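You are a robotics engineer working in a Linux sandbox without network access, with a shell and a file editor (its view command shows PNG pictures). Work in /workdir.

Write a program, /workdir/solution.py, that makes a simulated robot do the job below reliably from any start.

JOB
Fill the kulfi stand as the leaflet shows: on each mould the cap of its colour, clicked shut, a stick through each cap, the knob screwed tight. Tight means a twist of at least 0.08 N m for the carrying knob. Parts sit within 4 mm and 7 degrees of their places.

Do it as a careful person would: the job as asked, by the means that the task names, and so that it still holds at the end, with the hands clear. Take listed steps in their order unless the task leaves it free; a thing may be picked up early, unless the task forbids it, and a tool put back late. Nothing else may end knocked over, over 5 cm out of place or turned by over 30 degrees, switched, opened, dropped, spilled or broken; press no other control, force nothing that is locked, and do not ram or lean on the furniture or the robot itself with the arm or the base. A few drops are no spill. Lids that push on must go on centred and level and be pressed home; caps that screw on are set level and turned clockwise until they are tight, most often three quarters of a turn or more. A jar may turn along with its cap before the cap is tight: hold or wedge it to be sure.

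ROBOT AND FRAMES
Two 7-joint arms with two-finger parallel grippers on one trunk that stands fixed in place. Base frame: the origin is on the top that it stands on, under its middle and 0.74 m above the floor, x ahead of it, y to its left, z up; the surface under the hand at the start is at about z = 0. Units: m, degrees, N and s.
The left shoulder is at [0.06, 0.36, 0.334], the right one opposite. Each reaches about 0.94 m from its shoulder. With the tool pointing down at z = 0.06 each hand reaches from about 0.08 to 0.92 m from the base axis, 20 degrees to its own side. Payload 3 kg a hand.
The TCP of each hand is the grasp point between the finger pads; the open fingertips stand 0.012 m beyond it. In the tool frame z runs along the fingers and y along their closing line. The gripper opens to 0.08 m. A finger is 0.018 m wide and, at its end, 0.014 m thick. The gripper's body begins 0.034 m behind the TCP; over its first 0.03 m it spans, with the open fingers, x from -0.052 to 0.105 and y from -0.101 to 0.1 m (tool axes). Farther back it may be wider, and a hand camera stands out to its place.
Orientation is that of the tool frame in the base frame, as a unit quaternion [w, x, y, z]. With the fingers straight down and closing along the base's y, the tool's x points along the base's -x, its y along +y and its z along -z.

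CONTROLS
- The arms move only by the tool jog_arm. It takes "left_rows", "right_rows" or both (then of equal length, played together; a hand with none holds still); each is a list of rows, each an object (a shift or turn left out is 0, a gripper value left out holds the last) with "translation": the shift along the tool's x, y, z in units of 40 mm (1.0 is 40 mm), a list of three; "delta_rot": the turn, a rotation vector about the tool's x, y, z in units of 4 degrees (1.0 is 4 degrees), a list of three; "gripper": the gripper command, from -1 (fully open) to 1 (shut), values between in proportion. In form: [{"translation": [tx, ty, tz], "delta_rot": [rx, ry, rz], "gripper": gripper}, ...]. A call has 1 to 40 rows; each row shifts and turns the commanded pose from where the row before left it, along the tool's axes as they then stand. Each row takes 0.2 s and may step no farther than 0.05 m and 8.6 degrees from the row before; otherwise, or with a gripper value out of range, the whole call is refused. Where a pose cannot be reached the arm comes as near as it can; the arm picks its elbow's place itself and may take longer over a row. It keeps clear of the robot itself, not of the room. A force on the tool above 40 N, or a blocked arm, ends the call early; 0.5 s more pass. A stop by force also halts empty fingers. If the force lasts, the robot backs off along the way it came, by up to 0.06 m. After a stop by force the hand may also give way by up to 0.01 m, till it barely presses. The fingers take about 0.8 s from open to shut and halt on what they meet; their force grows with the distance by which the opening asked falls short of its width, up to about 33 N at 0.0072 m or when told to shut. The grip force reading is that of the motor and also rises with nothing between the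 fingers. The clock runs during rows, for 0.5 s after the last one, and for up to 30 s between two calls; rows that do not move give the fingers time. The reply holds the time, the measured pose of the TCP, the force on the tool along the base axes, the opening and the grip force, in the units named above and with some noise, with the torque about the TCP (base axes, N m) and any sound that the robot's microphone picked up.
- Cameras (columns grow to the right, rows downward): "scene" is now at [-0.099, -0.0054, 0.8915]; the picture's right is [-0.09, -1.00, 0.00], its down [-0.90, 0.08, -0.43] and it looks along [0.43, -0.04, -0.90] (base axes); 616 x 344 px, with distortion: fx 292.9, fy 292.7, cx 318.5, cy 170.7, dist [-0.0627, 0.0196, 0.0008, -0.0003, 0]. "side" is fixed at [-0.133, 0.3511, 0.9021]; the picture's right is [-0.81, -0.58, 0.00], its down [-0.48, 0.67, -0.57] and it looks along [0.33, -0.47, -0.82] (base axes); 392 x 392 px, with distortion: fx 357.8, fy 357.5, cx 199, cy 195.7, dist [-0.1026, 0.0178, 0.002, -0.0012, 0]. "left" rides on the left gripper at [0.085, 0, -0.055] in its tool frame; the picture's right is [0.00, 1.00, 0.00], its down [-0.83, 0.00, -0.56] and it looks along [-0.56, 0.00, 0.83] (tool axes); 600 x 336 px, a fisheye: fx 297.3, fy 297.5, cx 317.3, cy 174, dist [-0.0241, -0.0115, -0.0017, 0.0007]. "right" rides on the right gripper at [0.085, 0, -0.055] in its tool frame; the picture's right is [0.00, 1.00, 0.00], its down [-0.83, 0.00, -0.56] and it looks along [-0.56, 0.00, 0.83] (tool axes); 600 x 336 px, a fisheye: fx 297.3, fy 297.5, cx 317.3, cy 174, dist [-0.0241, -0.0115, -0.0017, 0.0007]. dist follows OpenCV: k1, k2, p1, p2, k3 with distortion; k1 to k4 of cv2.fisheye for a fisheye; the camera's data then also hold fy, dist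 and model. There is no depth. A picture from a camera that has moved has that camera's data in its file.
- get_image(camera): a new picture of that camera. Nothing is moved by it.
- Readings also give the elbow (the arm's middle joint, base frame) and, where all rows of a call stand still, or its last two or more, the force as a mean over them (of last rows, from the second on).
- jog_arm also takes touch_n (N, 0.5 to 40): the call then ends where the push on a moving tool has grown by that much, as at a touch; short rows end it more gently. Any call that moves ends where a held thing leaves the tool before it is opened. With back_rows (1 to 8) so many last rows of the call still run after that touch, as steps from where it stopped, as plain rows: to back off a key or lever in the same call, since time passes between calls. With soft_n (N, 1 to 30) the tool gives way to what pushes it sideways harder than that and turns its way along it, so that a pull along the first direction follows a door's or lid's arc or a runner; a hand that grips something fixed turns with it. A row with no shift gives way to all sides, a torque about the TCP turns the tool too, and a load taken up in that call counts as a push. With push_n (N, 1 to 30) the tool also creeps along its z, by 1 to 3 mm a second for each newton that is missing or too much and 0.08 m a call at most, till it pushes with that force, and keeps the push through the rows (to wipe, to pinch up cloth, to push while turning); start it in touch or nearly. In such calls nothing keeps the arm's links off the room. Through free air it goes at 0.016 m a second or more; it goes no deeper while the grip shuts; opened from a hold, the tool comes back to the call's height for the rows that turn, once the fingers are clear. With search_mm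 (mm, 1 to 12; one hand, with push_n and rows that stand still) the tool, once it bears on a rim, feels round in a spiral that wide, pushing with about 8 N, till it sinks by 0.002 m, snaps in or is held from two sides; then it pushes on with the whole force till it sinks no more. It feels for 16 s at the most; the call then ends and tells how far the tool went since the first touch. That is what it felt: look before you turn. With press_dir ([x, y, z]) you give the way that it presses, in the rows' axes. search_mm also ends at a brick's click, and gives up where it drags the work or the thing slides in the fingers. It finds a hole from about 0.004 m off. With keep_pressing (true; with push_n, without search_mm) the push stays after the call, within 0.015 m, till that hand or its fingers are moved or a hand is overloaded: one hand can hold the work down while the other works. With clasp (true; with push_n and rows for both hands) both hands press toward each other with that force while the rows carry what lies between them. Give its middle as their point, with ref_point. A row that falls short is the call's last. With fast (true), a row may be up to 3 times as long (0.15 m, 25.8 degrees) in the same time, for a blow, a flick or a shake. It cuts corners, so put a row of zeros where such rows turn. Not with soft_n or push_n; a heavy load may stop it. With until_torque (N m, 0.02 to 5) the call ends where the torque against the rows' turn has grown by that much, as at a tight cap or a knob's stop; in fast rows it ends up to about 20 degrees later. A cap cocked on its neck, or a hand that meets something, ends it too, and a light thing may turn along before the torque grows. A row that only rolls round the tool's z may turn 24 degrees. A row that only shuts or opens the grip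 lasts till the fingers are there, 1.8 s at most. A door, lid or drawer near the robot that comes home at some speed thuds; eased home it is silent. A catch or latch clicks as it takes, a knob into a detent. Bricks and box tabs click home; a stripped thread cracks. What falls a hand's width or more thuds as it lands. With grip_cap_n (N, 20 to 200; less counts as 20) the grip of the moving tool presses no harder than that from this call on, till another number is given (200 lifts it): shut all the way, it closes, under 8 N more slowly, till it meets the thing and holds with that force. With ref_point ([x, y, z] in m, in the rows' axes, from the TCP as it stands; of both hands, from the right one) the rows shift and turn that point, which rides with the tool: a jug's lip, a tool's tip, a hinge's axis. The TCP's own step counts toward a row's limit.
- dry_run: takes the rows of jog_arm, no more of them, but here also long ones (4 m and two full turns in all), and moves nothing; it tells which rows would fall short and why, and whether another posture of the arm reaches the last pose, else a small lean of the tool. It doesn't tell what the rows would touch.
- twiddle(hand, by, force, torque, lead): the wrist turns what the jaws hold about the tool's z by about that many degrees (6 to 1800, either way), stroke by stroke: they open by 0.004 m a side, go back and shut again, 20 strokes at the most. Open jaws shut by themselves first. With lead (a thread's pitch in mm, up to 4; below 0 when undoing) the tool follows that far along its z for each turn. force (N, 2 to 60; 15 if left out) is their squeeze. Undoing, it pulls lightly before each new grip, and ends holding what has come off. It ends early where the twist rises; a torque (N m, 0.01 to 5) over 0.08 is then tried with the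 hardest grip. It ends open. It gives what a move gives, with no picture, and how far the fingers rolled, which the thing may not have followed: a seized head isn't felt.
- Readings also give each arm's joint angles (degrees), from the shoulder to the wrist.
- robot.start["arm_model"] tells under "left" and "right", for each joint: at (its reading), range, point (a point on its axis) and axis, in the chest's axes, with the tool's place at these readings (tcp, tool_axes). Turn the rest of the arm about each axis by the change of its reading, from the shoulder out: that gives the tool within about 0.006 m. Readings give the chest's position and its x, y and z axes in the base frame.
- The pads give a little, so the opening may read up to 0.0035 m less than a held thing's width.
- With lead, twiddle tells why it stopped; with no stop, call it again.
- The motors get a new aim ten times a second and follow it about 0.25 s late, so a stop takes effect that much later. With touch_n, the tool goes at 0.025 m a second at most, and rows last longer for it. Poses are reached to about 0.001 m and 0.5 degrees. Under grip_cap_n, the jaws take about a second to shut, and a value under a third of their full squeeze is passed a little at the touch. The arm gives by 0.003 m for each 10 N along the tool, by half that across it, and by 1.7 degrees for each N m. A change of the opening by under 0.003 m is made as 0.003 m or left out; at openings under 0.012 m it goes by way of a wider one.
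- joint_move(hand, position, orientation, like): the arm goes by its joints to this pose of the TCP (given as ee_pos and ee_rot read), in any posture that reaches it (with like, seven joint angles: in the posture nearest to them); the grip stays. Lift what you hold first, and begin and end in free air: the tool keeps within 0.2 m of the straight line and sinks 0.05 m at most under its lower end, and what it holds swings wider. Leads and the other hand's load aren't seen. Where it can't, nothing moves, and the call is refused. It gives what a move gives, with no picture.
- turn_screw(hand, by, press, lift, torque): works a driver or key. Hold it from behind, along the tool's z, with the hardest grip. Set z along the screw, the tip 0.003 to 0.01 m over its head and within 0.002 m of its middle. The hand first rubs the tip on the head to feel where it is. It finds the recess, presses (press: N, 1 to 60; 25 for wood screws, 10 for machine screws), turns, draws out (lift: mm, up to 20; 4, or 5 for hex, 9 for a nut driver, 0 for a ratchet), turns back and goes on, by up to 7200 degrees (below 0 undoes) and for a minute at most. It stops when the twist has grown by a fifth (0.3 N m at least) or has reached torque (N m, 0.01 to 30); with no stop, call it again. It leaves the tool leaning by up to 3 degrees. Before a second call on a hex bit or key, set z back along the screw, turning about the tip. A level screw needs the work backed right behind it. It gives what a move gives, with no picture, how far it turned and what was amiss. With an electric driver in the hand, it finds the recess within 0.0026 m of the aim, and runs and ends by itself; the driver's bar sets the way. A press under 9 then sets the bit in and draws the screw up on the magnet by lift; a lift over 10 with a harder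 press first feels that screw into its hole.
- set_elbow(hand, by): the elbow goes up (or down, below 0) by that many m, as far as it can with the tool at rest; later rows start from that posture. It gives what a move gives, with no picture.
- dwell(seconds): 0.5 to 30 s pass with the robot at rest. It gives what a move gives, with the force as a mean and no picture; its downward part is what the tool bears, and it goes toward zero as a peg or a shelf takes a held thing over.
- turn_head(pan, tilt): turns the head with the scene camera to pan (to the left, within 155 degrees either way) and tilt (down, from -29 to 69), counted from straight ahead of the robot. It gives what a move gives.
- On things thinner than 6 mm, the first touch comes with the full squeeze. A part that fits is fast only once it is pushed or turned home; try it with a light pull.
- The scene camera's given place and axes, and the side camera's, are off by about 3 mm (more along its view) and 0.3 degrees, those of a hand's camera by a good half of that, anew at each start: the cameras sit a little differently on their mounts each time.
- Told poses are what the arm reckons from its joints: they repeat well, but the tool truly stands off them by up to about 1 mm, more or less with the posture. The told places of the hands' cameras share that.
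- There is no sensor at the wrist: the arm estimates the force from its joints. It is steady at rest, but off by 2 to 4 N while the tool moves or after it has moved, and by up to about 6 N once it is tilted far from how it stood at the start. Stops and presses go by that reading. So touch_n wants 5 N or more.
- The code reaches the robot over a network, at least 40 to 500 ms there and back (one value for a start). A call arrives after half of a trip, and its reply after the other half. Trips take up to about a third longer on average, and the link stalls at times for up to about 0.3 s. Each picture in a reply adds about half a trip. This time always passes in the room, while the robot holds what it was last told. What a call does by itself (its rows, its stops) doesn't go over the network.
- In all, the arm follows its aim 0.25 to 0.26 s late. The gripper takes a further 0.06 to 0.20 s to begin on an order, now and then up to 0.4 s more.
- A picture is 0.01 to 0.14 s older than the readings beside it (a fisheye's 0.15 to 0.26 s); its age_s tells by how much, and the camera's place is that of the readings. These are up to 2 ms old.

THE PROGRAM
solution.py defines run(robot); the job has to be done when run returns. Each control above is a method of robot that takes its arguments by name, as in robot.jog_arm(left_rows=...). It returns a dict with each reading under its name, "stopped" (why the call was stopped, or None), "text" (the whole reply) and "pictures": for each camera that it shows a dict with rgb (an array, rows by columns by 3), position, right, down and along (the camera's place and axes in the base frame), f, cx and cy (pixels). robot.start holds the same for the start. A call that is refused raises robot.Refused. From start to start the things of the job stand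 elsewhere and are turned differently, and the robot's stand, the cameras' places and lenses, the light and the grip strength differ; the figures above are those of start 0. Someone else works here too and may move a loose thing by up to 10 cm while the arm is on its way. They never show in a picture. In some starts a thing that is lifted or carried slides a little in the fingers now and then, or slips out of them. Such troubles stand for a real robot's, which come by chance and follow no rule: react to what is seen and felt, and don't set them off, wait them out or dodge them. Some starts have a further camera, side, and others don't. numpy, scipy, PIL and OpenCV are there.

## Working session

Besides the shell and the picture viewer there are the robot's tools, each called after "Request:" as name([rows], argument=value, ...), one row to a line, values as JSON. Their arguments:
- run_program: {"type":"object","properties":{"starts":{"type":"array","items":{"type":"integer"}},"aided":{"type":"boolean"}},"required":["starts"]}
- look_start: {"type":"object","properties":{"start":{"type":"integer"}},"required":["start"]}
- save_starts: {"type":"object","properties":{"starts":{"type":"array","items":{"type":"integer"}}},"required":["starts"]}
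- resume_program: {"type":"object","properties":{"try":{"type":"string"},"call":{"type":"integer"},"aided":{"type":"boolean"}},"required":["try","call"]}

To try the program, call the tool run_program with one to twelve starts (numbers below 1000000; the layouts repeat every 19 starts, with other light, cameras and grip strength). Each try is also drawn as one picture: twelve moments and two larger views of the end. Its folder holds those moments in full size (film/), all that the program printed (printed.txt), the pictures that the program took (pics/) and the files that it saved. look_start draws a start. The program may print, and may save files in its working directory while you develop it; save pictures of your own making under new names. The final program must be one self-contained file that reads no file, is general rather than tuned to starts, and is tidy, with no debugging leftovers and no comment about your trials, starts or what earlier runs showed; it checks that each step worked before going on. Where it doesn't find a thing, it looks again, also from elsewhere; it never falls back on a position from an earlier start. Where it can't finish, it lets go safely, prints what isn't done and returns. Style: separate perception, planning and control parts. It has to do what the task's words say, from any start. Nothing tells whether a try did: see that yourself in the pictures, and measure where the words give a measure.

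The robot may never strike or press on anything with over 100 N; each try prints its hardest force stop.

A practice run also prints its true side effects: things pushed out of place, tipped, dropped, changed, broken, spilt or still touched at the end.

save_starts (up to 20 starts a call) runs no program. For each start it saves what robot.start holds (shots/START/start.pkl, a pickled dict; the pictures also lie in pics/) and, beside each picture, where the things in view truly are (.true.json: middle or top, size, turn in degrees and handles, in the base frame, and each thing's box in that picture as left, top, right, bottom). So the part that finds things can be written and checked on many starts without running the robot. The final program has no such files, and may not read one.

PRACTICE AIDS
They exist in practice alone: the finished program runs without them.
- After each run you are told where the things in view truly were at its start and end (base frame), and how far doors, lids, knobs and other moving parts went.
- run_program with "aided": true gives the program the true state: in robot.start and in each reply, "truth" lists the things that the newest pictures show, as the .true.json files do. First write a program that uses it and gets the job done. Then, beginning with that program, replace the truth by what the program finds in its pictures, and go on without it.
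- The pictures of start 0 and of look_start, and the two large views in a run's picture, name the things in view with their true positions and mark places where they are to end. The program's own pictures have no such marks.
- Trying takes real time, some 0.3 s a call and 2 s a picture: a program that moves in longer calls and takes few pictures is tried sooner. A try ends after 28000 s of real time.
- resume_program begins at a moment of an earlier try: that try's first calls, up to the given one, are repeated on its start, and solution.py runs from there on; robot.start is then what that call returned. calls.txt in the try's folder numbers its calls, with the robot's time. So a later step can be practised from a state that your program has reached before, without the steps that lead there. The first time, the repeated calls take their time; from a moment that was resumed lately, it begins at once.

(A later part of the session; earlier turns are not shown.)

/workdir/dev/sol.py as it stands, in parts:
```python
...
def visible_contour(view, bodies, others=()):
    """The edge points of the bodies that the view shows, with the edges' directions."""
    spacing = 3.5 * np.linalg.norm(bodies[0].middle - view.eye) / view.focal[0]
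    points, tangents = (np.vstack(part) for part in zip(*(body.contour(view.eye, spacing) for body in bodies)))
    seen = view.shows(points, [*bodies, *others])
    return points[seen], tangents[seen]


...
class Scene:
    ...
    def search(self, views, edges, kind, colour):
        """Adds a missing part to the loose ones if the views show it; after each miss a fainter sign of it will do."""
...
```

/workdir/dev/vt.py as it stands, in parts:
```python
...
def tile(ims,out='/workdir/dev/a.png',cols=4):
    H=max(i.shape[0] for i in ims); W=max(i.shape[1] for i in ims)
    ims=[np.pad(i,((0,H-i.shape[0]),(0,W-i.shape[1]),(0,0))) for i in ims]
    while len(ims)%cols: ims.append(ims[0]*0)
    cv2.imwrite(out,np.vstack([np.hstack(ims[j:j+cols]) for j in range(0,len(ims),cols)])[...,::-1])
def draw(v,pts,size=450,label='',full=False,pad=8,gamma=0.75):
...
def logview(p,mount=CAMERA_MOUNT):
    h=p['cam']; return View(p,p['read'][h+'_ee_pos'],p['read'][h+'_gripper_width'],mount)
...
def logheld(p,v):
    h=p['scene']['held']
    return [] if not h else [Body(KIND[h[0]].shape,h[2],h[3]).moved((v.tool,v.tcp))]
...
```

```bash
cd /workdir; grep -h "truth:.*tilt [1-9]" runs/040*/trace.txt | grep "0.0[56][0-9]*\] tilt" | cut -c14-120; f=runs/040_start118/trace.txt; n=$(grep -n "no way to carry" $f | head -1 | cut -d: -f1); sed -n "$((n-17)),$((n+1))p" $f | cut -c1-200; echo; n=$(grep -n "did not go into" $f | head -1 | cut -d: -f1); sed -n "$((n-75)),$((n+1))p" $f | grep -v "fit track_stand\|picture\|r30\|r20 sup" | cut -c1-230
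```

```text
mango mould [0.3, 0.219, 0.048] -> [0.294, 0.022, 0.06] tilt 19 yaw -80.0
pista mould [0.436, 0.381, 0.048] -> [0.314, -0.048, 0.06] tilt 12 yaw -92.0
jamun mould [0.247, 0.352, 0.048] -> [0.354, 0.063, 0.059] tilt 8 yaw -92.0
pista mould [0.443, 0.275, 0.048] -> [0.354, -0.125, 0.06] tilt 14 yaw -97.0
malai mould [0.463, 0.105, 0.048] -> [0.465, -0.082, 0.06] tilt 17 yaw -85.0
jamun mould [0.118, 0.176, 0.044] -> [0.419, -0.026, 0.06] tilt 18 yaw 76.0
mango mould [0.287, 0.214, 0.048] -> [0.36, 0.029, 0.06] tilt 17 yaw -116.0
pista mould [0.43, 0.371, 0.048] -> [0.405, -0.027, 0.06] tilt 16 yaw -105.0
jamun mould [0.241, 0.395, 0.048] -> [0.399, 0.09, 0.06] tilt 18 yaw 143.0
   picture 15 yellow-mould survey<attempt
   survey: Stand(centre=array([0.42 , 0.032]), angle=np.float64(184.0)) white-cap[ 0.266 -0.182] pink-cap[ 0.356 -0.172] yellow-cap[ 0.356 -0.258] green-cap[ 0.266 -0.266] purple-cap[ 0.274 -0.352] pi
== yellow-mould
67 t119.8 l joi  [0.3684 0.0333 0.3102] [-20. -20.] F[-2.5  3.1 -0.3] w0.0799 q[24,-25,25,152,1,34,28] 0.3 
68 t121.0 l jog t_rows=3 [0.3686 0.0332 0.2199] [-19.8 -19.8] F[-1.1 -0.5  1.5] w0.0799 q[16,-14,33,157,-8,17,37]  
69 t122.1 l jog t_rows=1 [0.3685 0.0332 0.22  ] [-20.  -19.9] F[-1.1 -0.5  1.4] w0.064 q[16,-14,33,157,-8,17,37]  
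70 t123.0 l jog t_rows=1 [0.3685 0.0331 0.22  ] [-20.  -19.9] F[-1.  -0.7  1.5] w0.064 q[16,-14,33,157,-8,17,37]  
   picture 16 yellow-mould sight<grasp
      fit track_part n1 r20 support 0.58 foot [0.3486 0.023  0.0133] moved [ 1.  -1.8 -3. ] turn [-0.   0.9  0. ]
73 t128.7 l jog t_rows=3 ouch_n=7.0 [0.3709 0.0323 0.1306] [-20.  -19.9] F[-2.   0.4  1.6] w0.064 q[0,7,40,150,-67,12,84]  
   picture 17 yellow-mould sight<grasp
      fit track_part n1 r10 support 0.43 foot [0.3487 0.0245 0.0153] moved [0.7 1.4 2.1] turn [ 1.2 -0.4  0. ]
76 t132.5 l jog t_rows=2 ouch_n=7.0 [0.3714 0.0323 0.0925] [-20.  -19.9] F[-1.5 -0.5  1.2] w0.064 q[4,16,34,146,-86,14,99]  
77 t133.6 l jog t_rows=1 ouch_n=7.0 [0.3685 0.0232 0.0922] [-19.9 -19.9] F[-1.8  0.3  1.5] w0.064 q[5,17,35,145,-85,16,100]  
78 t135.4 l jog t_rows=1 [0.3689 0.0236 0.0937] [-19.8 -20. ] F[0.5 1.7 4.3] w0.0422 q[5,16,35,145,-85,16,99]  
79 t137.2 l jog t_rows=5 [0.3557 0.0278 0.1033] [-20.  -33.8] F[-0.7 -1.2  0.4] w0.0419 q[-33,37,76,151,-117,45,118]  
80 t139.1 l jog t_rows=6 [0.3551 0.0284 0.2644] [-19.9 -33.7] F[-0.5 -0.9 -0.1] w0.0419 q[-65,45,116,155,-87,54,91]  
!! there is no way to carry the mould
81 t145.5 l jog t_rows=23 [0.2662 0.2047 0.2647] [-179.8  -34.1] F[-1.2 -1.1 -1.1] w0.0419 q[-78,81,109,152,-36,98,-101]  

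      fit track_held n1 r8 support 0.45 foot [0.3976 0.0926 0.0683] moved [0.1 0.1 0. ] turn [-0.1  0.  -0. ]
      held mould by [ 0.1 -0.  -0. ] turn 0.7 foot in tool [50.3 -4.7 83.6]
413 t745.1 l jog t_rows=1 [0.3984 0.1047 0.1652] [-70.3 -37.7] F[-0.9 -0.8  2. ] w0.0422 q[32,-5,7,155,102,19,-128]  
414 t746.0 l jog t_rows=1 ouch_n=7.0 [0.3986 0.1046 0.1583] [-70.3 -38.1] F[-2.2 -1.4  0.4] w0.0422 q[32,-4,7,155,104,20,-131]  
415 t748.3 l jog t_rows=8 ouch_n=7.0 [0.399  0.1043 0.1439] [-70.3 -38.1] F[-0.7 -0.9  1.5] w0.0422 q[31,-1,7,154,109,20,-136]  
416 t749.6 l jog t_rows=1 ouch_n=7.0 [0.3988 0.1041 0.136 ] [-70.4 -38.2] F[-1.4 -0.9  1.9] w0.0422 q[31,1,7,153,111,21,-138]  ["stopped in row 1 (left hand): the force on the tool changed by as much as was asked; the commanded po
      truth: jamun mould [0.397, 0.105, 0.129] -> [0.398, 0.104, 0.1] tilt 3 yaw -158.0
      fit track_held n1 r8 support 0.45 foot [0.3981 0.0914 0.0395] moved [ 0.  -0.  -0.3] turn [ 0.1 -0.1  0. ]
      held mould by [-0.1  0.1 -0.3] turn 0.0 foot in tool [50.1 -4.7 83.4]
419 t752.5 l jog t_rows=1 [0.3986 0.1045 0.1645] [-70.2 -37.8] F[-1.5 -1.9  0. ] w0.0422 q[32,-5,8,155,103,19,-129]  
      truth: jamun mould [0.398, 0.104, 0.1] -> [0.398, 0.105, 0.129] tilt 2 yaw -158.0
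      fit track_held n1 r8 support 0.45 foot [0.3987 0.0926 0.0682] moved [0.1 0.1 0. ] turn [-0.1 -0.   0. ]
      held mould by [ 0.1  0.  -0.1] turn 0.0 foot in tool [50.2 -4.6 83.3]
422 t755.9 l jog t_rows=1 [0.3978 0.1044 0.1646] [-70.2 -37.8] F[-1.3 -1.4  1. ] w0.0422 q[32,-5,8,155,103,19,-129]  
      fit track_held n1 r8 support 0.45 foot [0.3977 0.0924 0.068 ] moved [ 0.  -0.1 -0. ] turn [ 0.1  0.  -0. ]
      held mould by [ 0.  0. -0.] turn 0.0 foot in tool [50.2 -4.7 83.3]
425 t759.3 l jog t_rows=1 [0.3978 0.1044 0.1646] [-70.2 -37.8] F[-1.3 -1.4  1. ] w0.0422 q[32,-5,8,155,103,19,-129]  
426 t760.2 l jog t_rows=1 ouch_n=7.0 [0.398  0.1044 0.1592] [-70.2 -37.8] F[-1.8 -1.   1.6] w0.0422 q[32,-4,8,155,105,19,-131]  
427 t762.5 l jog t_rows=8 ouch_n=7.0 [0.398  0.1046 0.144 ] [-70.2 -37.8] F[-1.3 -0.6  1.7] w0.0422 q[31,-1,8,154,109,20,-136]  
428 t763.8 l jog t_rows=1 ouch_n=7.0 [0.3982 0.1048 0.136 ] [-70.4 -37.9] F[-2.8 -0.9  2.1] w0.0422 q[31,1,8,153,112,20,-139]  ["stopped in row 1 (left hand): the force on the tool changed by as much as was asked; the commanded po
      truth: jamun mould [0.397, 0.105, 0.129] -> [0.397, 0.105, 0.1] tilt 2 yaw -158.0
      fit track_held n1 r8 support 0.45 foot [0.3985 0.0925 0.0396] moved [-0.2  0.1 -0.3] turn [-0.1 -0.1  0. ]
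      held mould by [-0.2  0.  -0.2] turn 0.0 foot in tool [49.9 -4.6 83.3]
431 t766.6 l jog t_rows=1 [0.3979 0.105  0.1647] [-70.2 -37.6] F[-1.1 -1.4  0.4] w0.0422 q[31,-5,8,156,102,20,-128]  
      truth: jamun mould [0.397, 0.105, 0.1] -> [0.396, 0.105, 0.129] tilt 3 yaw -158.0
      fit track_held n1 r8 support 0.45 foot [0.3968 0.0928 0.0681] moved [ 0.3 -0.   0. ] turn [ 0.  0. -0.]
      held mould by [ 0.3 -0.  -0.2] turn 0.0 foot in tool [50.1 -4.6 83.1]
434 t770.0 l jog t_rows=1 [0.3979 0.1038 0.1644] [-70.3 -37.8] F[-0.4 -0.9  1. ] w0.0422 q[31,-5,8,155,102,20,-128]  
      fit track_held n1 r8 support 0.45 foot [0.3968 0.0918 0.068 ] moved [ 0.1 -0.  -0. ] turn [ 0.  0. -0.]
      held mould by [ 0.   0.  -0.1] turn 0.0 foot in tool [50.2 -4.6 83. ]
437 t773.4 l jog t_rows=1 [0.3979 0.1039 0.1643] [-70.2 -37.8] F[-0.3 -0.9  1. ] w0.0422 q[31,-5,8,155,102,20,-128]  
438 t774.3 l jog t_rows=1 ouch_n=7.0 [0.3977 0.1037 0.1583] [-70.2 -37.8] F[-1.1  0.5  1.8] w0.0422 q[31,-4,8,155,104,20,-130]  
439 t776.5 l jog t_rows=8 ouch_n=7.0 [0.3976 0.1036 0.1428] [-70.2 -37.8] F[-0.6 -0.7  2.4] w0.0422 q[31,0,8,154,109,20,-135]  
440 t777.9 l jog t_rows=1 ouch_n=7.0 [0.3979 0.1036 0.1359] [-70.2 -37.6] F[-0.7 -1.   3.5] w0.0422 q[31,1,8,153,110,20,-138]  ["stopped in row 1 (left hand): the force on the tool changed by as much as was asked; the commanded po
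      truth: jamun mould [0.396, 0.104, 0.129] -> [0.396, 0.104, 0.1] tilt 3 yaw -158.0
      fit track_held n1 r8 support 0.42 foot [0.3968 0.0918 0.0397] moved [ 0.3  0.1 -0.2] turn [-0.1 -0.   0. ]
      held mould by [ 0.1 -0.  -0.4] turn 0.0 foot in tool [50.3 -4.6 82.7]
443 t780.8 l jog t_rows=1 [0.3974 0.1036 0.164 ] [-70.3 -37.7] F[-2.4 -2.   1.6] w0.0422 q[31,-5,8,155,102,20,-128]  
!! the mould did not go into its place
444 t782.2 l jog t_rows=4 [0.397  0.1042 0.2641] [-70.2 -37.8] F[-1.6  1.2  0.8] w0.0422 q[28,-24,10,161,70,24,-93]  
```

```bash
cd /workdir; f=runs/040_start118/trace.txt; n=$(grep -n "^413 " $f | head -1 | cut -d: -f1); sed -n "$((n-62)),$((n-14))p" $f | grep -v "survey<\|fit track_stand" | cut -c1-190 | tail -42
```

```text
366 t658.3 r jog t_rows=1 [0.399  0.0933 0.2634] [-80.6 -14.2] F[-1.4 -1.1 -3.8] w0.0644 q[-10,45,82,107,-51,86,-192]  ['heard: thud']
!! DROP
367 t659.1 r jog t_rows=1 [0.399  0.0932 0.2633] [-80.6 -14.2] F[-1.7 -1.2 -3.6] w0.0644 q[-10,45,82,107,-51,86,-192]  
368 t660.2 r jog t_rows=2 [0.3987 0.0934 0.3097] [-80.6 -14.2] F[-0.4 -0.7 -2.3] w0.0644 q[-11,43,85,104,-47,90,-194]  
369 t663.9 r joi  [ 0.3758 -0.009   0.2347] [141.4   6.4] F[-1.7  1.2 -2.1] w0.0644 q[13,19,41,112,-16,90,-82] 0.4 
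370 t667.4 r joi  [ 0.3898 -0.0703  0.3493] [-0.2 29.1] F[-3.6  2.  -2.7] w0.0644 q[34,-5,0,120,16,90,31] 3.8 
      truth: jamun mould [0.241, 0.395, 0.048] -> [0.399, 0.09, 0.06] tilt 18 yaw 143.0
373 t670.5 r joi  [ 0.2896 -0.2099  0.3493] [-0.3 29.1] F[-3.1  4.2 -0.8] w0.0644 q[29,-33,-4,146,10,93,24] 0.8 
376 t673.5 r joi  [ 0.39   -0.3298  0.3492] [ 0.2 29.2] F[-2.4  4.1 -1. ] w0.0644 q[7,-20,-3,134,1,94,4] 0.2 
379 t678.4 r joi  [ 0.2104 -0.7927  0.3864] [-18.2  -7.9] F[ 0.3  0.4 -1.3] w0.0644 q[0,-24,-70,118,1,85,-46] 0.9 
380 t681.2 l joi  [0.3262 0.5175 0.5082] [  7.3 -12.7] F[-1.3 -0.3  0.4] w0.064 q[-8,-53,-21,137,0,85,-13] 1.2 
381 t683.8 l joi  [0.3896 0.3308 0.3503] [-0.2 29. ] F[-0.4 -0.2 -0.6] w0.064 q[4,-20,-1,135,2,94,3] 0.4 
384 t687.5 l joi  [0.2906 0.2104 0.35  ] [-0.1 28.9] F[-2.   0.4  0.1] w0.064 q[28,-33,-3,146,10,93,24] 1.1 
387 t690.8 l joi  [0.3902 0.0701 0.3496] [-0.1 28.9] F[-1.6 -0.6  0.5] w0.064 q[31,-5,3,120,16,90,30] 5.4 
   survey: Stand(centre=array([0.42 , 0.032]), angle=np.float64(182.0)) white-cap[ 0.266 -0.182] pink-cap[ 0.356 -0.172] yellow-cap[ 0.356 -0.258] green-cap[ 0.266 -0.266] purple-cap[ 0.274 
== purple-mould
390 t710.6 l joi  [0.4004 0.0795 0.3094] [-129.9  -26. ] F[-0.5 -1.3  1. ] w0.064 q[33,-14,-3,139,28,63,-114] 2.1 
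391 t711.9 l jog t_rows=3 [0.4006 0.0798 0.2198] [-130.  -26.] F[-1.8 -0.9  1.1] w0.064 q[34,-6,-2,144,34,51,-122]  
392 t712.7 l jog t_rows=1 [0.4008 0.0799 0.2202] [-129.9  -25.9] F[-1.7 -0.9  1. ] w0.064 q[34,-6,-2,144,33,51,-122]  
393 t713.9 l jog t_rows=1 ouch_n=7.0 [0.4    0.0798 0.2081] [-130.   -25.9] F[-2.4 -0.4 -0.3] w0.064 q[34,-4,-2,144,34,50,-123]  
   picture 77 purple-mould sight<grasp
      fit track_part n1 r20 support 0.50 foot [0.3945 0.1014 0.0152] moved [ 0.5 -1.3 -3.3] turn [-0.   0.1  0. ]
396 t719.1 l jog t_rows=3 ouch_n=7.0 [0.3995 0.0784 0.1336] [-129.9  -25.9] F[-2.7  1.1  0.8] w0.064 q[35,6,-1,144,42,41,-131]  
   picture 78 purple-mould sight<grasp
      fit track_part n1 r10 support 0.42 foot [0.3936 0.1024 0.0165] moved [-1.1 -0.7  1.3] turn [-0.5  1.8  0. ]
399 t722.9 l jog t_rows=2 ouch_n=7.0 [0.3996 0.0778 0.0939] [-129.9  -25.9] F[-1.6 -1.   1.2] w0.064 q[34,13,0,143,47,36,-136]  
400 t724.0 l jog t_rows=1 ouch_n=7.0 [0.3919 0.0847 0.0939] [-129.8  -25.9] F[-1.5 -2.1  1.2] w0.064 q[34,12,1,145,48,36,-137]  
401 t725.6 l jog t_rows=1 [0.3927 0.0841 0.0949] [-130.   -25.7] F[ 0.9 -1.8  3.3] w0.0426 q[34,11,1,145,48,36,-137]  
402 t727.1 l jog t_rows=4 [0.3986 0.0926 0.1036] [-129.9  -37.3] F[-1.1 -1.6 -1.2] w0.0422 q[28,13,0,142,53,48,-146]  
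403 t728.9 l jog t_rows=6 [0.3988 0.0929 0.2637] [-130.   -37.3] F[-2.1  0.   0.5] w0.0422 q[26,-8,-1,141,40,65,-128]  
404 t731.5 l jog t_rows=9 [0.3978 0.0933 0.2638] [-70.1 -37.3] F[-2.6 -0.4  1.1] w0.0422 q[30,-22,10,160,69,23,-91]  
   picture 79 purple-mould look_at_held<look_at_held
      truth: jamun mould [0.399, 0.09, 0.06] -> [0.397, 0.094, 0.228] tilt 3 yaw -158.0
      fit track_held n1 r8 support 0.42 foot [0.3944 0.0911 0.1836] moved [ 0.4 -4.  -2.2] turn [ 2.8  1.6 -0. ]
      fit track_held n1 r30 support 0.45 foot [0.3945 0.0908 0.1835] moved [ 0.1 -4.  -2.2] turn [ 2.9  2.3 -0. ]
      fit track_held n1 r20 support 0.46 foot [0.397  0.0818 0.1668] moved [-9.2 -4.7  5.6] turn [ 2.8  0.7 -0. ]
      fit track_held n1 r20 support 0.31 foot [0.3923 0.0983 0.167 ] moved [ 8.  -3.6 -2.6] turn [ 2.5  0.8 -0. ]
      held SLID mould by [ 0.7 -0.9 17.8] turn 3.0 foot in tool [50.2 -4.7 83.6]
407 t738.3 l jog t_rows=4 ouch_n=7.0 [0.3977 0.1057 0.1653] [-70.3 -37.7] F[-1.2 -0.7  2.2] w0.0422 q[32,-5,7,156,102,19,-128]  
   picture 80 purple-mould look_at_held<look_at_held
      truth: jamun mould [0.397, 0.094, 0.228] -> [0.396, 0.106, 0.129] tilt 3 yaw -158.0
      fit track_held n1 r8 support 0.45 foot [0.3967 0.0936 0.0685] moved [ 0. -0. -0.] turn [ 0.1  0.  -0. ]
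```

```bash
cd /workdir; cat > dev/t79.py <<'EOF'
from vt import *
L=pickle.load(open('runs/040_start118/log.pkl','rb')); ims=[]
for i in (79,80):
    p=L[i]; v=logview(p,p['mount']); b=logheld(L[79],v)[0]; b2=logheld(L[80],v)[0]
    ims.append(draw(v,[visible_contour(v,[b])[0],visible_contour(v,[b2])[0]],560,str(i),pad=25))
tile(ims,cols=2)
EOF
python3 dev/t79.py
```

```text
(no output)
```

View /workdir/dev/a.png

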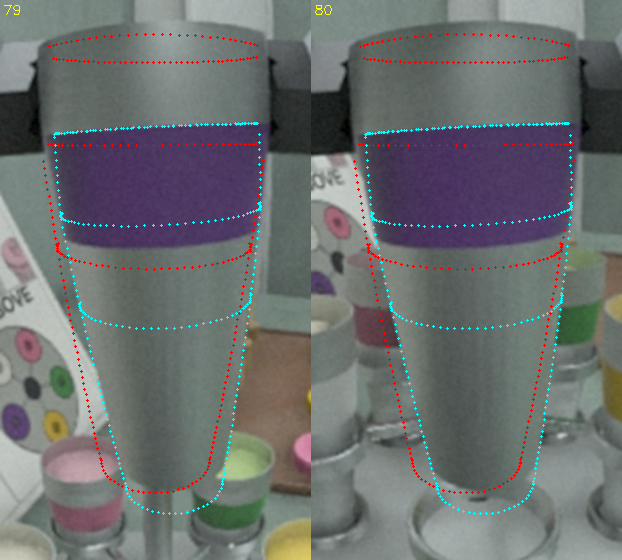

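```bash
cd /workdir; python3 - <<'EOF'
import glob,re
for f in sorted(glob.glob('runs/0[23][0-9]_start*/trace.txt')+glob.glob('runs/04*/trace.txt')):
    L=open(f).read().split('\n')
    for i,l in enumerate(L):
        if 'held SLID' in l and 'stick' not in l:
            s=[re.search(r'support (\S+)',x).group(1) for x in L[i-4:i] if 'fit track_held' in x]
            d=[float(x) for x in re.search(r'by \[(.*?)\]',l).group(1).split()]
            if len(s)==4 and max(map(abs,d))>4.5: print(f[5:17],l.strip()[10:95],' '.join(s))
EOF
```

```text
029_start38/ knob by [ 3.4  0.1 -5.1] turn 1.6 foot in tool [ 4.9  0.1 20. ] 0.43 0.56 0.12 0.12
029_start46/ knob by [ 3.1  0.1 -4.7] turn 0.8 foot in tool [15.6  0.  19.6] 0.38 0.62 0.17 0.19
034_start53/ cap by [-4.6 -0.1  3.1] turn 0.0 foot in tool [-0.  -0.1 18.8] 0.50 0.52 0.15 0.21
036_start102 knob by [11.   0.5  8.7] turn 7.2 foot in tool [26.7  0.5 29.1] 0.27 0.27 0.33 0.24
036_start102 knob by [13.1  0.6 12.4] turn 4.8 foot in tool [41.3  1.  40. ] 0.16 0.23 0.35 0.38
036_start102 knob by [8.8 0.1 5.8] turn 6.0 foot in tool [54.4  1.2 42.3] 0.22 0.25 0.41 0.34
036_start102 knob by [9.  0.2 5.4] turn 6.4 foot in tool [64.6  1.4 45.1] 0.19 0.24 0.39 0.36
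036_start102 knob by [-1.5 -0.7 11.4] turn 2.9 foot in tool [62.6  0.7 57.7] 0.23 0.30 0.21 0.28
040_start118 mould by [-4.6 -0.1 -2.2] turn 1.5 foot in tool [40.  -1.6 66.8] 0.15 0.47 0.36 0.23
040_start118 mould by [-3.7 -0.   5.1] turn 1.4 foot in tool [-3.1 -0.1 84.2] 0.47 0.53 0.52 0.24
040_start118 mould by [ 0.7 -0.9 17.8] turn 3.0 foot in tool [50.2 -4.7 83.6] 0.42 0.45 0.46 0.31
```

```bash
cd /workdir; grep -h "held SLID" runs/0[123][0-9]_start*/trace.txt | grep -v "036_" | cut -c12-100 | awk '{print}' | sort | head -70; grep -n "held SLID" -B5 runs/040_start118/trace.txt | grep -v "track_stand\|picture" | cut -c1-150 | head -24
```

```text
SLID cap by [ 0.4 -0.   0. ] turn 4.3 foot in tool [-2.3 -0.  16.2]
SLID cap by [ 1.1  0.2 -3.3] turn 0.0 foot in tool [ 5.6  0.2 14.4]
SLID cap by [ 2.1 -0.   2.5] turn 2.3 foot in tool [ 2.4 -0.  17.1]
SLID cap by [-1.2 -0.   3.3] turn 1.0 foot in tool [-1.4 -0.  18.2]
SLID cap by [-1.2 -0.1  2.6] turn 1.0 foot in tool [-1.4 -0.1 17.7]
SLID cap by [-1.8 -0.   2.4] turn 0.0 foot in tool [-2.3 -0.1 17.2]
SLID cap by [-2.   0.   2.6] turn 0.8 foot in tool [-1.9 -0.  17.5]
SLID cap by [-2.  -0.1  3. ] turn 1.0 foot in tool [-2.  -0.1 17.7]
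SLID cap by [-2.  0.  2.] turn 0.0 foot in tool [-2.4  0.  16.2]
SLID cap by [-2.1  0.   2.3] turn 0.4 foot in tool [-1.8 -0.  17.1]
SLID cap by [-2.1 -0.1  2.5] turn 1.0 foot in tool [ 2.1 -0.1 18.3]
SLID cap by [-2.1 -0.1  2.9] turn 1.2 foot in tool [-2.4 -0.1 17.4]
SLID cap by [-2.2 -0.   2.4] turn 0.6 foot in tool [-1.5 -0.  17.2]
SLID cap by [-2.2 -0.1  1.7] turn 0.1 foot in tool [ 6.  -0.  17.6]
SLID cap by [-2.3 -0.1  2.1] turn 0.8 foot in tool [-2.4 -0.1 16.4]
SLID cap by [-2.5  0.1  1.4] turn 0.9 foot in tool [-2.4  0.1 15.2]
SLID cap by [-2.5 -0.   2. ] turn 0.7 foot in tool [ 1.1  0.  17.4]
SLID cap by [-2.6  0.   1.3] turn 1.4 foot in tool [-1.9  0.  15.7]
SLID cap by [-2.6  0.   1.4] turn 1.3 foot in tool [-2.4  0.  15.3]
SLID cap by [-2.6  0.   2. ] turn 0.0 foot in tool [ 2.   0.  17.3]
SLID cap by [-2.6 -0.   2.2] turn 0.0 foot in tool [ 1.6 -0.1 18.5]
SLID cap by [-2.6 -0.1  1.9] turn 0.7 foot in tool [ 1.1 -0.1 17.5]
SLID cap by [-2.8  0.1  1.6] turn 0.5 foot in tool [-2.5  0.1 16.8]
SLID cap by [-2.8  0.1  2.1] turn 0.0 foot in tool [ 2.   0.1 18.8]
SLID cap by [-2.9 -0.1  1.8] turn 1.1 foot in tool [-2.7 -0.1 17.1]
SLID cap by [-3.3  0.   2. ] turn 1.1 foot in tool [-2.9  0.  16.7]
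SLID cap by [-3.4  0.   3.6] turn 0.2 foot in tool [-3.9  0.  17.9]
SLID cap by [-3.5 -0.   1.9] turn 0.0 foot in tool [ 0.6 -0.  17.5]
SLID cap by [-3.6  0.   2.6] turn 0.5 foot in tool [ 0.2  0.  18.1]
SLID cap by [-3.6  0.1  1.9] turn 1.3 foot in tool [-4.2  0.1 16.8]
SLID cap by [-4.6 -0.1  3.1] turn 0.0 foot in tool [-0.  -0.1 18.8]
SLID cap by [1.7 0.1 0.5] turn 3.8 foot in tool [ 4.6  0.  16.9]
SLID knob by [ 0.7  0.  -1.2] turn 7.5 foot in tool [-8.1  0.  24.6]
SLID knob by [ 2.2 -0.5 -0.7] turn 6.9 foot in tool [-16.7  -0.5  16.9]
SLID knob by [ 2.4 -0.1 -3. ] turn 2.8 foot in tool [ 9.9 -0.1 22. ]
SLID knob by [ 2.5 -0.5 -0.1] turn 3.7 foot in tool [-15.4  -0.5  18.8]
SLID knob by [ 3.   0.1 -1. ] turn 0.7 foot in tool [-14.9   0.1  16.8]
SLID knob by [ 3.1  0.1 -4.7] turn 0.8 foot in tool [15.6  0.  19.6]
SLID knob by [ 3.4  0.1 -5.1] turn 1.6 foot in tool [ 4.9  0.1 20. ]
SLID knob by [-0.4 -0.1  0.2] turn 3.8 foot in tool [22.4  1.5 11.1]
SLID knob by [-0.4 -0.1  0.7] turn 3.9 foot in tool [22.1  1.4 10.2]
SLID knob by [-0.8 -0.   0. ] turn 3.6 foot in tool [-6.2 -0.1 25.4]
SLID knob by [-0.9 -0.6  1.4] turn 4.1 foot in tool [-1.4 -0.6 25.6]
SLID knob by [-1.  -0.4  1.3] turn 5.1 foot in tool [-1.2 -0.4 26. ]
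SLID knob by [-1.1 -0.1  1.4] turn 3.9 foot in tool [ 9.2 -0.1 26.6]
SLID knob by [-1.2 -0.   2.1] turn 6.0 foot in tool [-2.  -0.4 26.5]
SLID knob by [-1.3 -0.1  2.1] turn 7.2 foot in tool [18.3 -0.1 18.6]
SLID knob by [-1.5 -0.7 11.4] turn 2.9 foot in tool [62.6  0.7 57.7]
SLID knob by [-3.2 -0.5  2.6] turn 6.0 foot in tool [-11.3  -0.5  28.1]
SLID knob by [0.9 0.1 0.6] turn 7.9 foot in tool [-16.8  -0.2  17.8]
SLID knob by [1.1 0.1 0.9] turn 6.9 foot in tool [44.2  1.  38.7]
SLID knob by [1.5 0.4 0.1] turn 7.7 foot in tool [-17.2  -0.1  17.9]
SLID knob by [11.   0.5  8.7] turn 7.2 foot in tool [26.7  0.5 29.1]
SLID knob by [13.1  0.6 12.4] turn 4.8 foot in tool [41.3  1.  40. ]
SLID knob by [8.8 0.1 5.8] turn 6.0 foot in tool [54.4  1.2 42.3]
SLID knob by [9.  0.2 5.4] turn 6.4 foot in tool [64.6  1.4 45.1]
SLID mould by [ 3.1  0.1 -2.9] turn 2.2 foot in tool [13.6 -0.  70.6]
SLID mould by [ 3.2  0.2 -4. ] turn 0.0 foot in tool [ 4.5 -0.3 76. ]
SLID mould by [-1.3 -0.3  2.6] turn 0.7 foot in tool [18.8 -0.4 81.2]
SLID mould by [-1.6  0.1  2.4] turn 0.0 foot in tool [19.   0.2 80.5]
SLID mould by [-1.8  0.   2.9] turn 0.0 foot in tool [-1.8 -0.  82.5]
SLID mould by [-1.8  0.1  2.3] turn 0.0 foot in tool [18.6  0.2 80.6]
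SLID mould by [-1.9  0.   2.2] turn 0.0 foot in tool [-1.9 -0.1 81. ]
SLID mould by [-1.9 -0.   2.2] turn 0.9 foot in tool [-1.9 -0.2 82.2]
SLID mould by [-1.9 -0.2  2. ] turn 0.0 foot in tool [34.3 -0.2 75.4]
SLID mould by [-2.   0.1  2.6] turn 0.7 foot in tool [17.9 -0.  80.7]
SLID mould by [-2.  -0.1  2.5] turn 0.0 foot in tool [-1.9  0.1 81. ]
SLID mould by [-2.1 -0.1  2. ] turn 0.0 foot in tool [-1.8  0.2 81. ]
SLID mould by [-2.1 -0.2  2.1] turn 0.5 foot in tool [17.9 -0.5 81. ]
SLID mould by [-2.1 -0.2  2.2] turn 0.0 foot in tool [-2.2 -0.4 80.8]
78-      truth: mango mould [0.36, 0.029, 0.06] -> [0.266, 0.205, 0.231] tilt 3 yaw 82.0
79-      fit track_held n1 r8 support 0.15 foot [0.2651 0.2046 0.1821] moved [-0.6  0.  -0.1] turn [ 0.2 -0.1  0. ]
80-      fit track_held n1 r30 support 0.47 foot [0.2617 0.2063 0.1864] moved [-4.1 -1.6 -4.4] turn [ 1.1 -1.1  0. ]
81-      fit track_held n1 r20 support 0.36 foot [0.249  0.2064 0.1712] moved [-16.7  -1.8   1.9] turn [ 1.1 -5.8  0. ]
82-      fit track_held n1 r20 support 0.23 foot [0.2671 0.202  0.1677] moved [ 1.4  2.7 -2.7] turn [-1.2  3.8 -0. ]
83:      held SLID mould by [-4.6 -0.1 -2.2] turn 1.5 foot in tool [40.  -1.6 66.8]
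--
291-      truth: rose mould [0.476, -0.002, 0.056] -> [0.474, -0.002, 0.227] tilt 1 yaw -133.0
292-      fit track_held n1 r8 support 0.47 foot [ 0.4731 -0.0014  0.184 ] moved [-1.4 -0.3  1.5] turn [ 0.2 -0.7  0. ]
293-      fit track_held n1 r30 support 0.53 foot [ 0.473  -0.0015  0.1803] moved [-1.4 -0.1  5.1] turn [ 0.1  1.6 -0. ]
294-      fit track_held n1 r20 support 0.52 foot [ 0.473  -0.0015  0.1803] moved [-1.4 -0.1 -3.8] turn [ 0.   1.6 -0. ]
295-      fit track_held n1 r20 support 0.24 foot [0.4673 0.0019 0.1665] moved [-8. -0.  2.] turn [-0.  -3.9  0. ]
296:      held SLID mould by [-3.7 -0.   5.1] turn 1.4 foot in tool [-3.1 -0.1 84.2]
--
455-      truth: jamun mould [0.399, 0.09, 0.06] -> [0.397, 0.094, 0.228] tilt 3 yaw -158.0
456-      fit track_held n1 r8 support 0.42 foot [0.3944 0.0911 0.1836] moved [ 0.4 -4.  -2.2] turn [ 2.8  1.6 -0. ]
457-      fit track_held n1 r30 support 0.45 foot [0.3945 0.0908 0.1835] moved [ 0.1 -4.  -2.2] turn [ 2.9  2.3 -0. ]
458-      fit track_held n1 r20 support 0.46 foot [0.397  0.0818 0.1668] moved [-9.2 -4.7  5.6] turn [ 2.8  0.7 -0. ]
459-      fit track_held n1 r20 support 0.31 foot [0.3923 0.0983 0.167 ] moved [ 8.  -3.6 -2.6] turn [ 2.5  0.8 -0. ]
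460:      held SLID mould by [ 0.7 -0.9 17.8] turn 3.0 foot in tool [50.2 -4.7 83.6]
--
594-      truth: jamun mould [0.394, 0.241, 0.048] -> [0.396, 0.091, 0.228] tilt 0 yaw 104.0
595-      fit track_held n1 r8 support 0.56 foot [0.3969 0.09   0.1836] moved [-1.3  0.2  0.8] turn [-0.2 -0.4  0. ]
596-      fit track_held n1 r30 support 0.61 foot [0.3971 0.0898 0.1818] moved [-1.6  0.3  2.6] turn [-0.1  0.6 -0. ]
```

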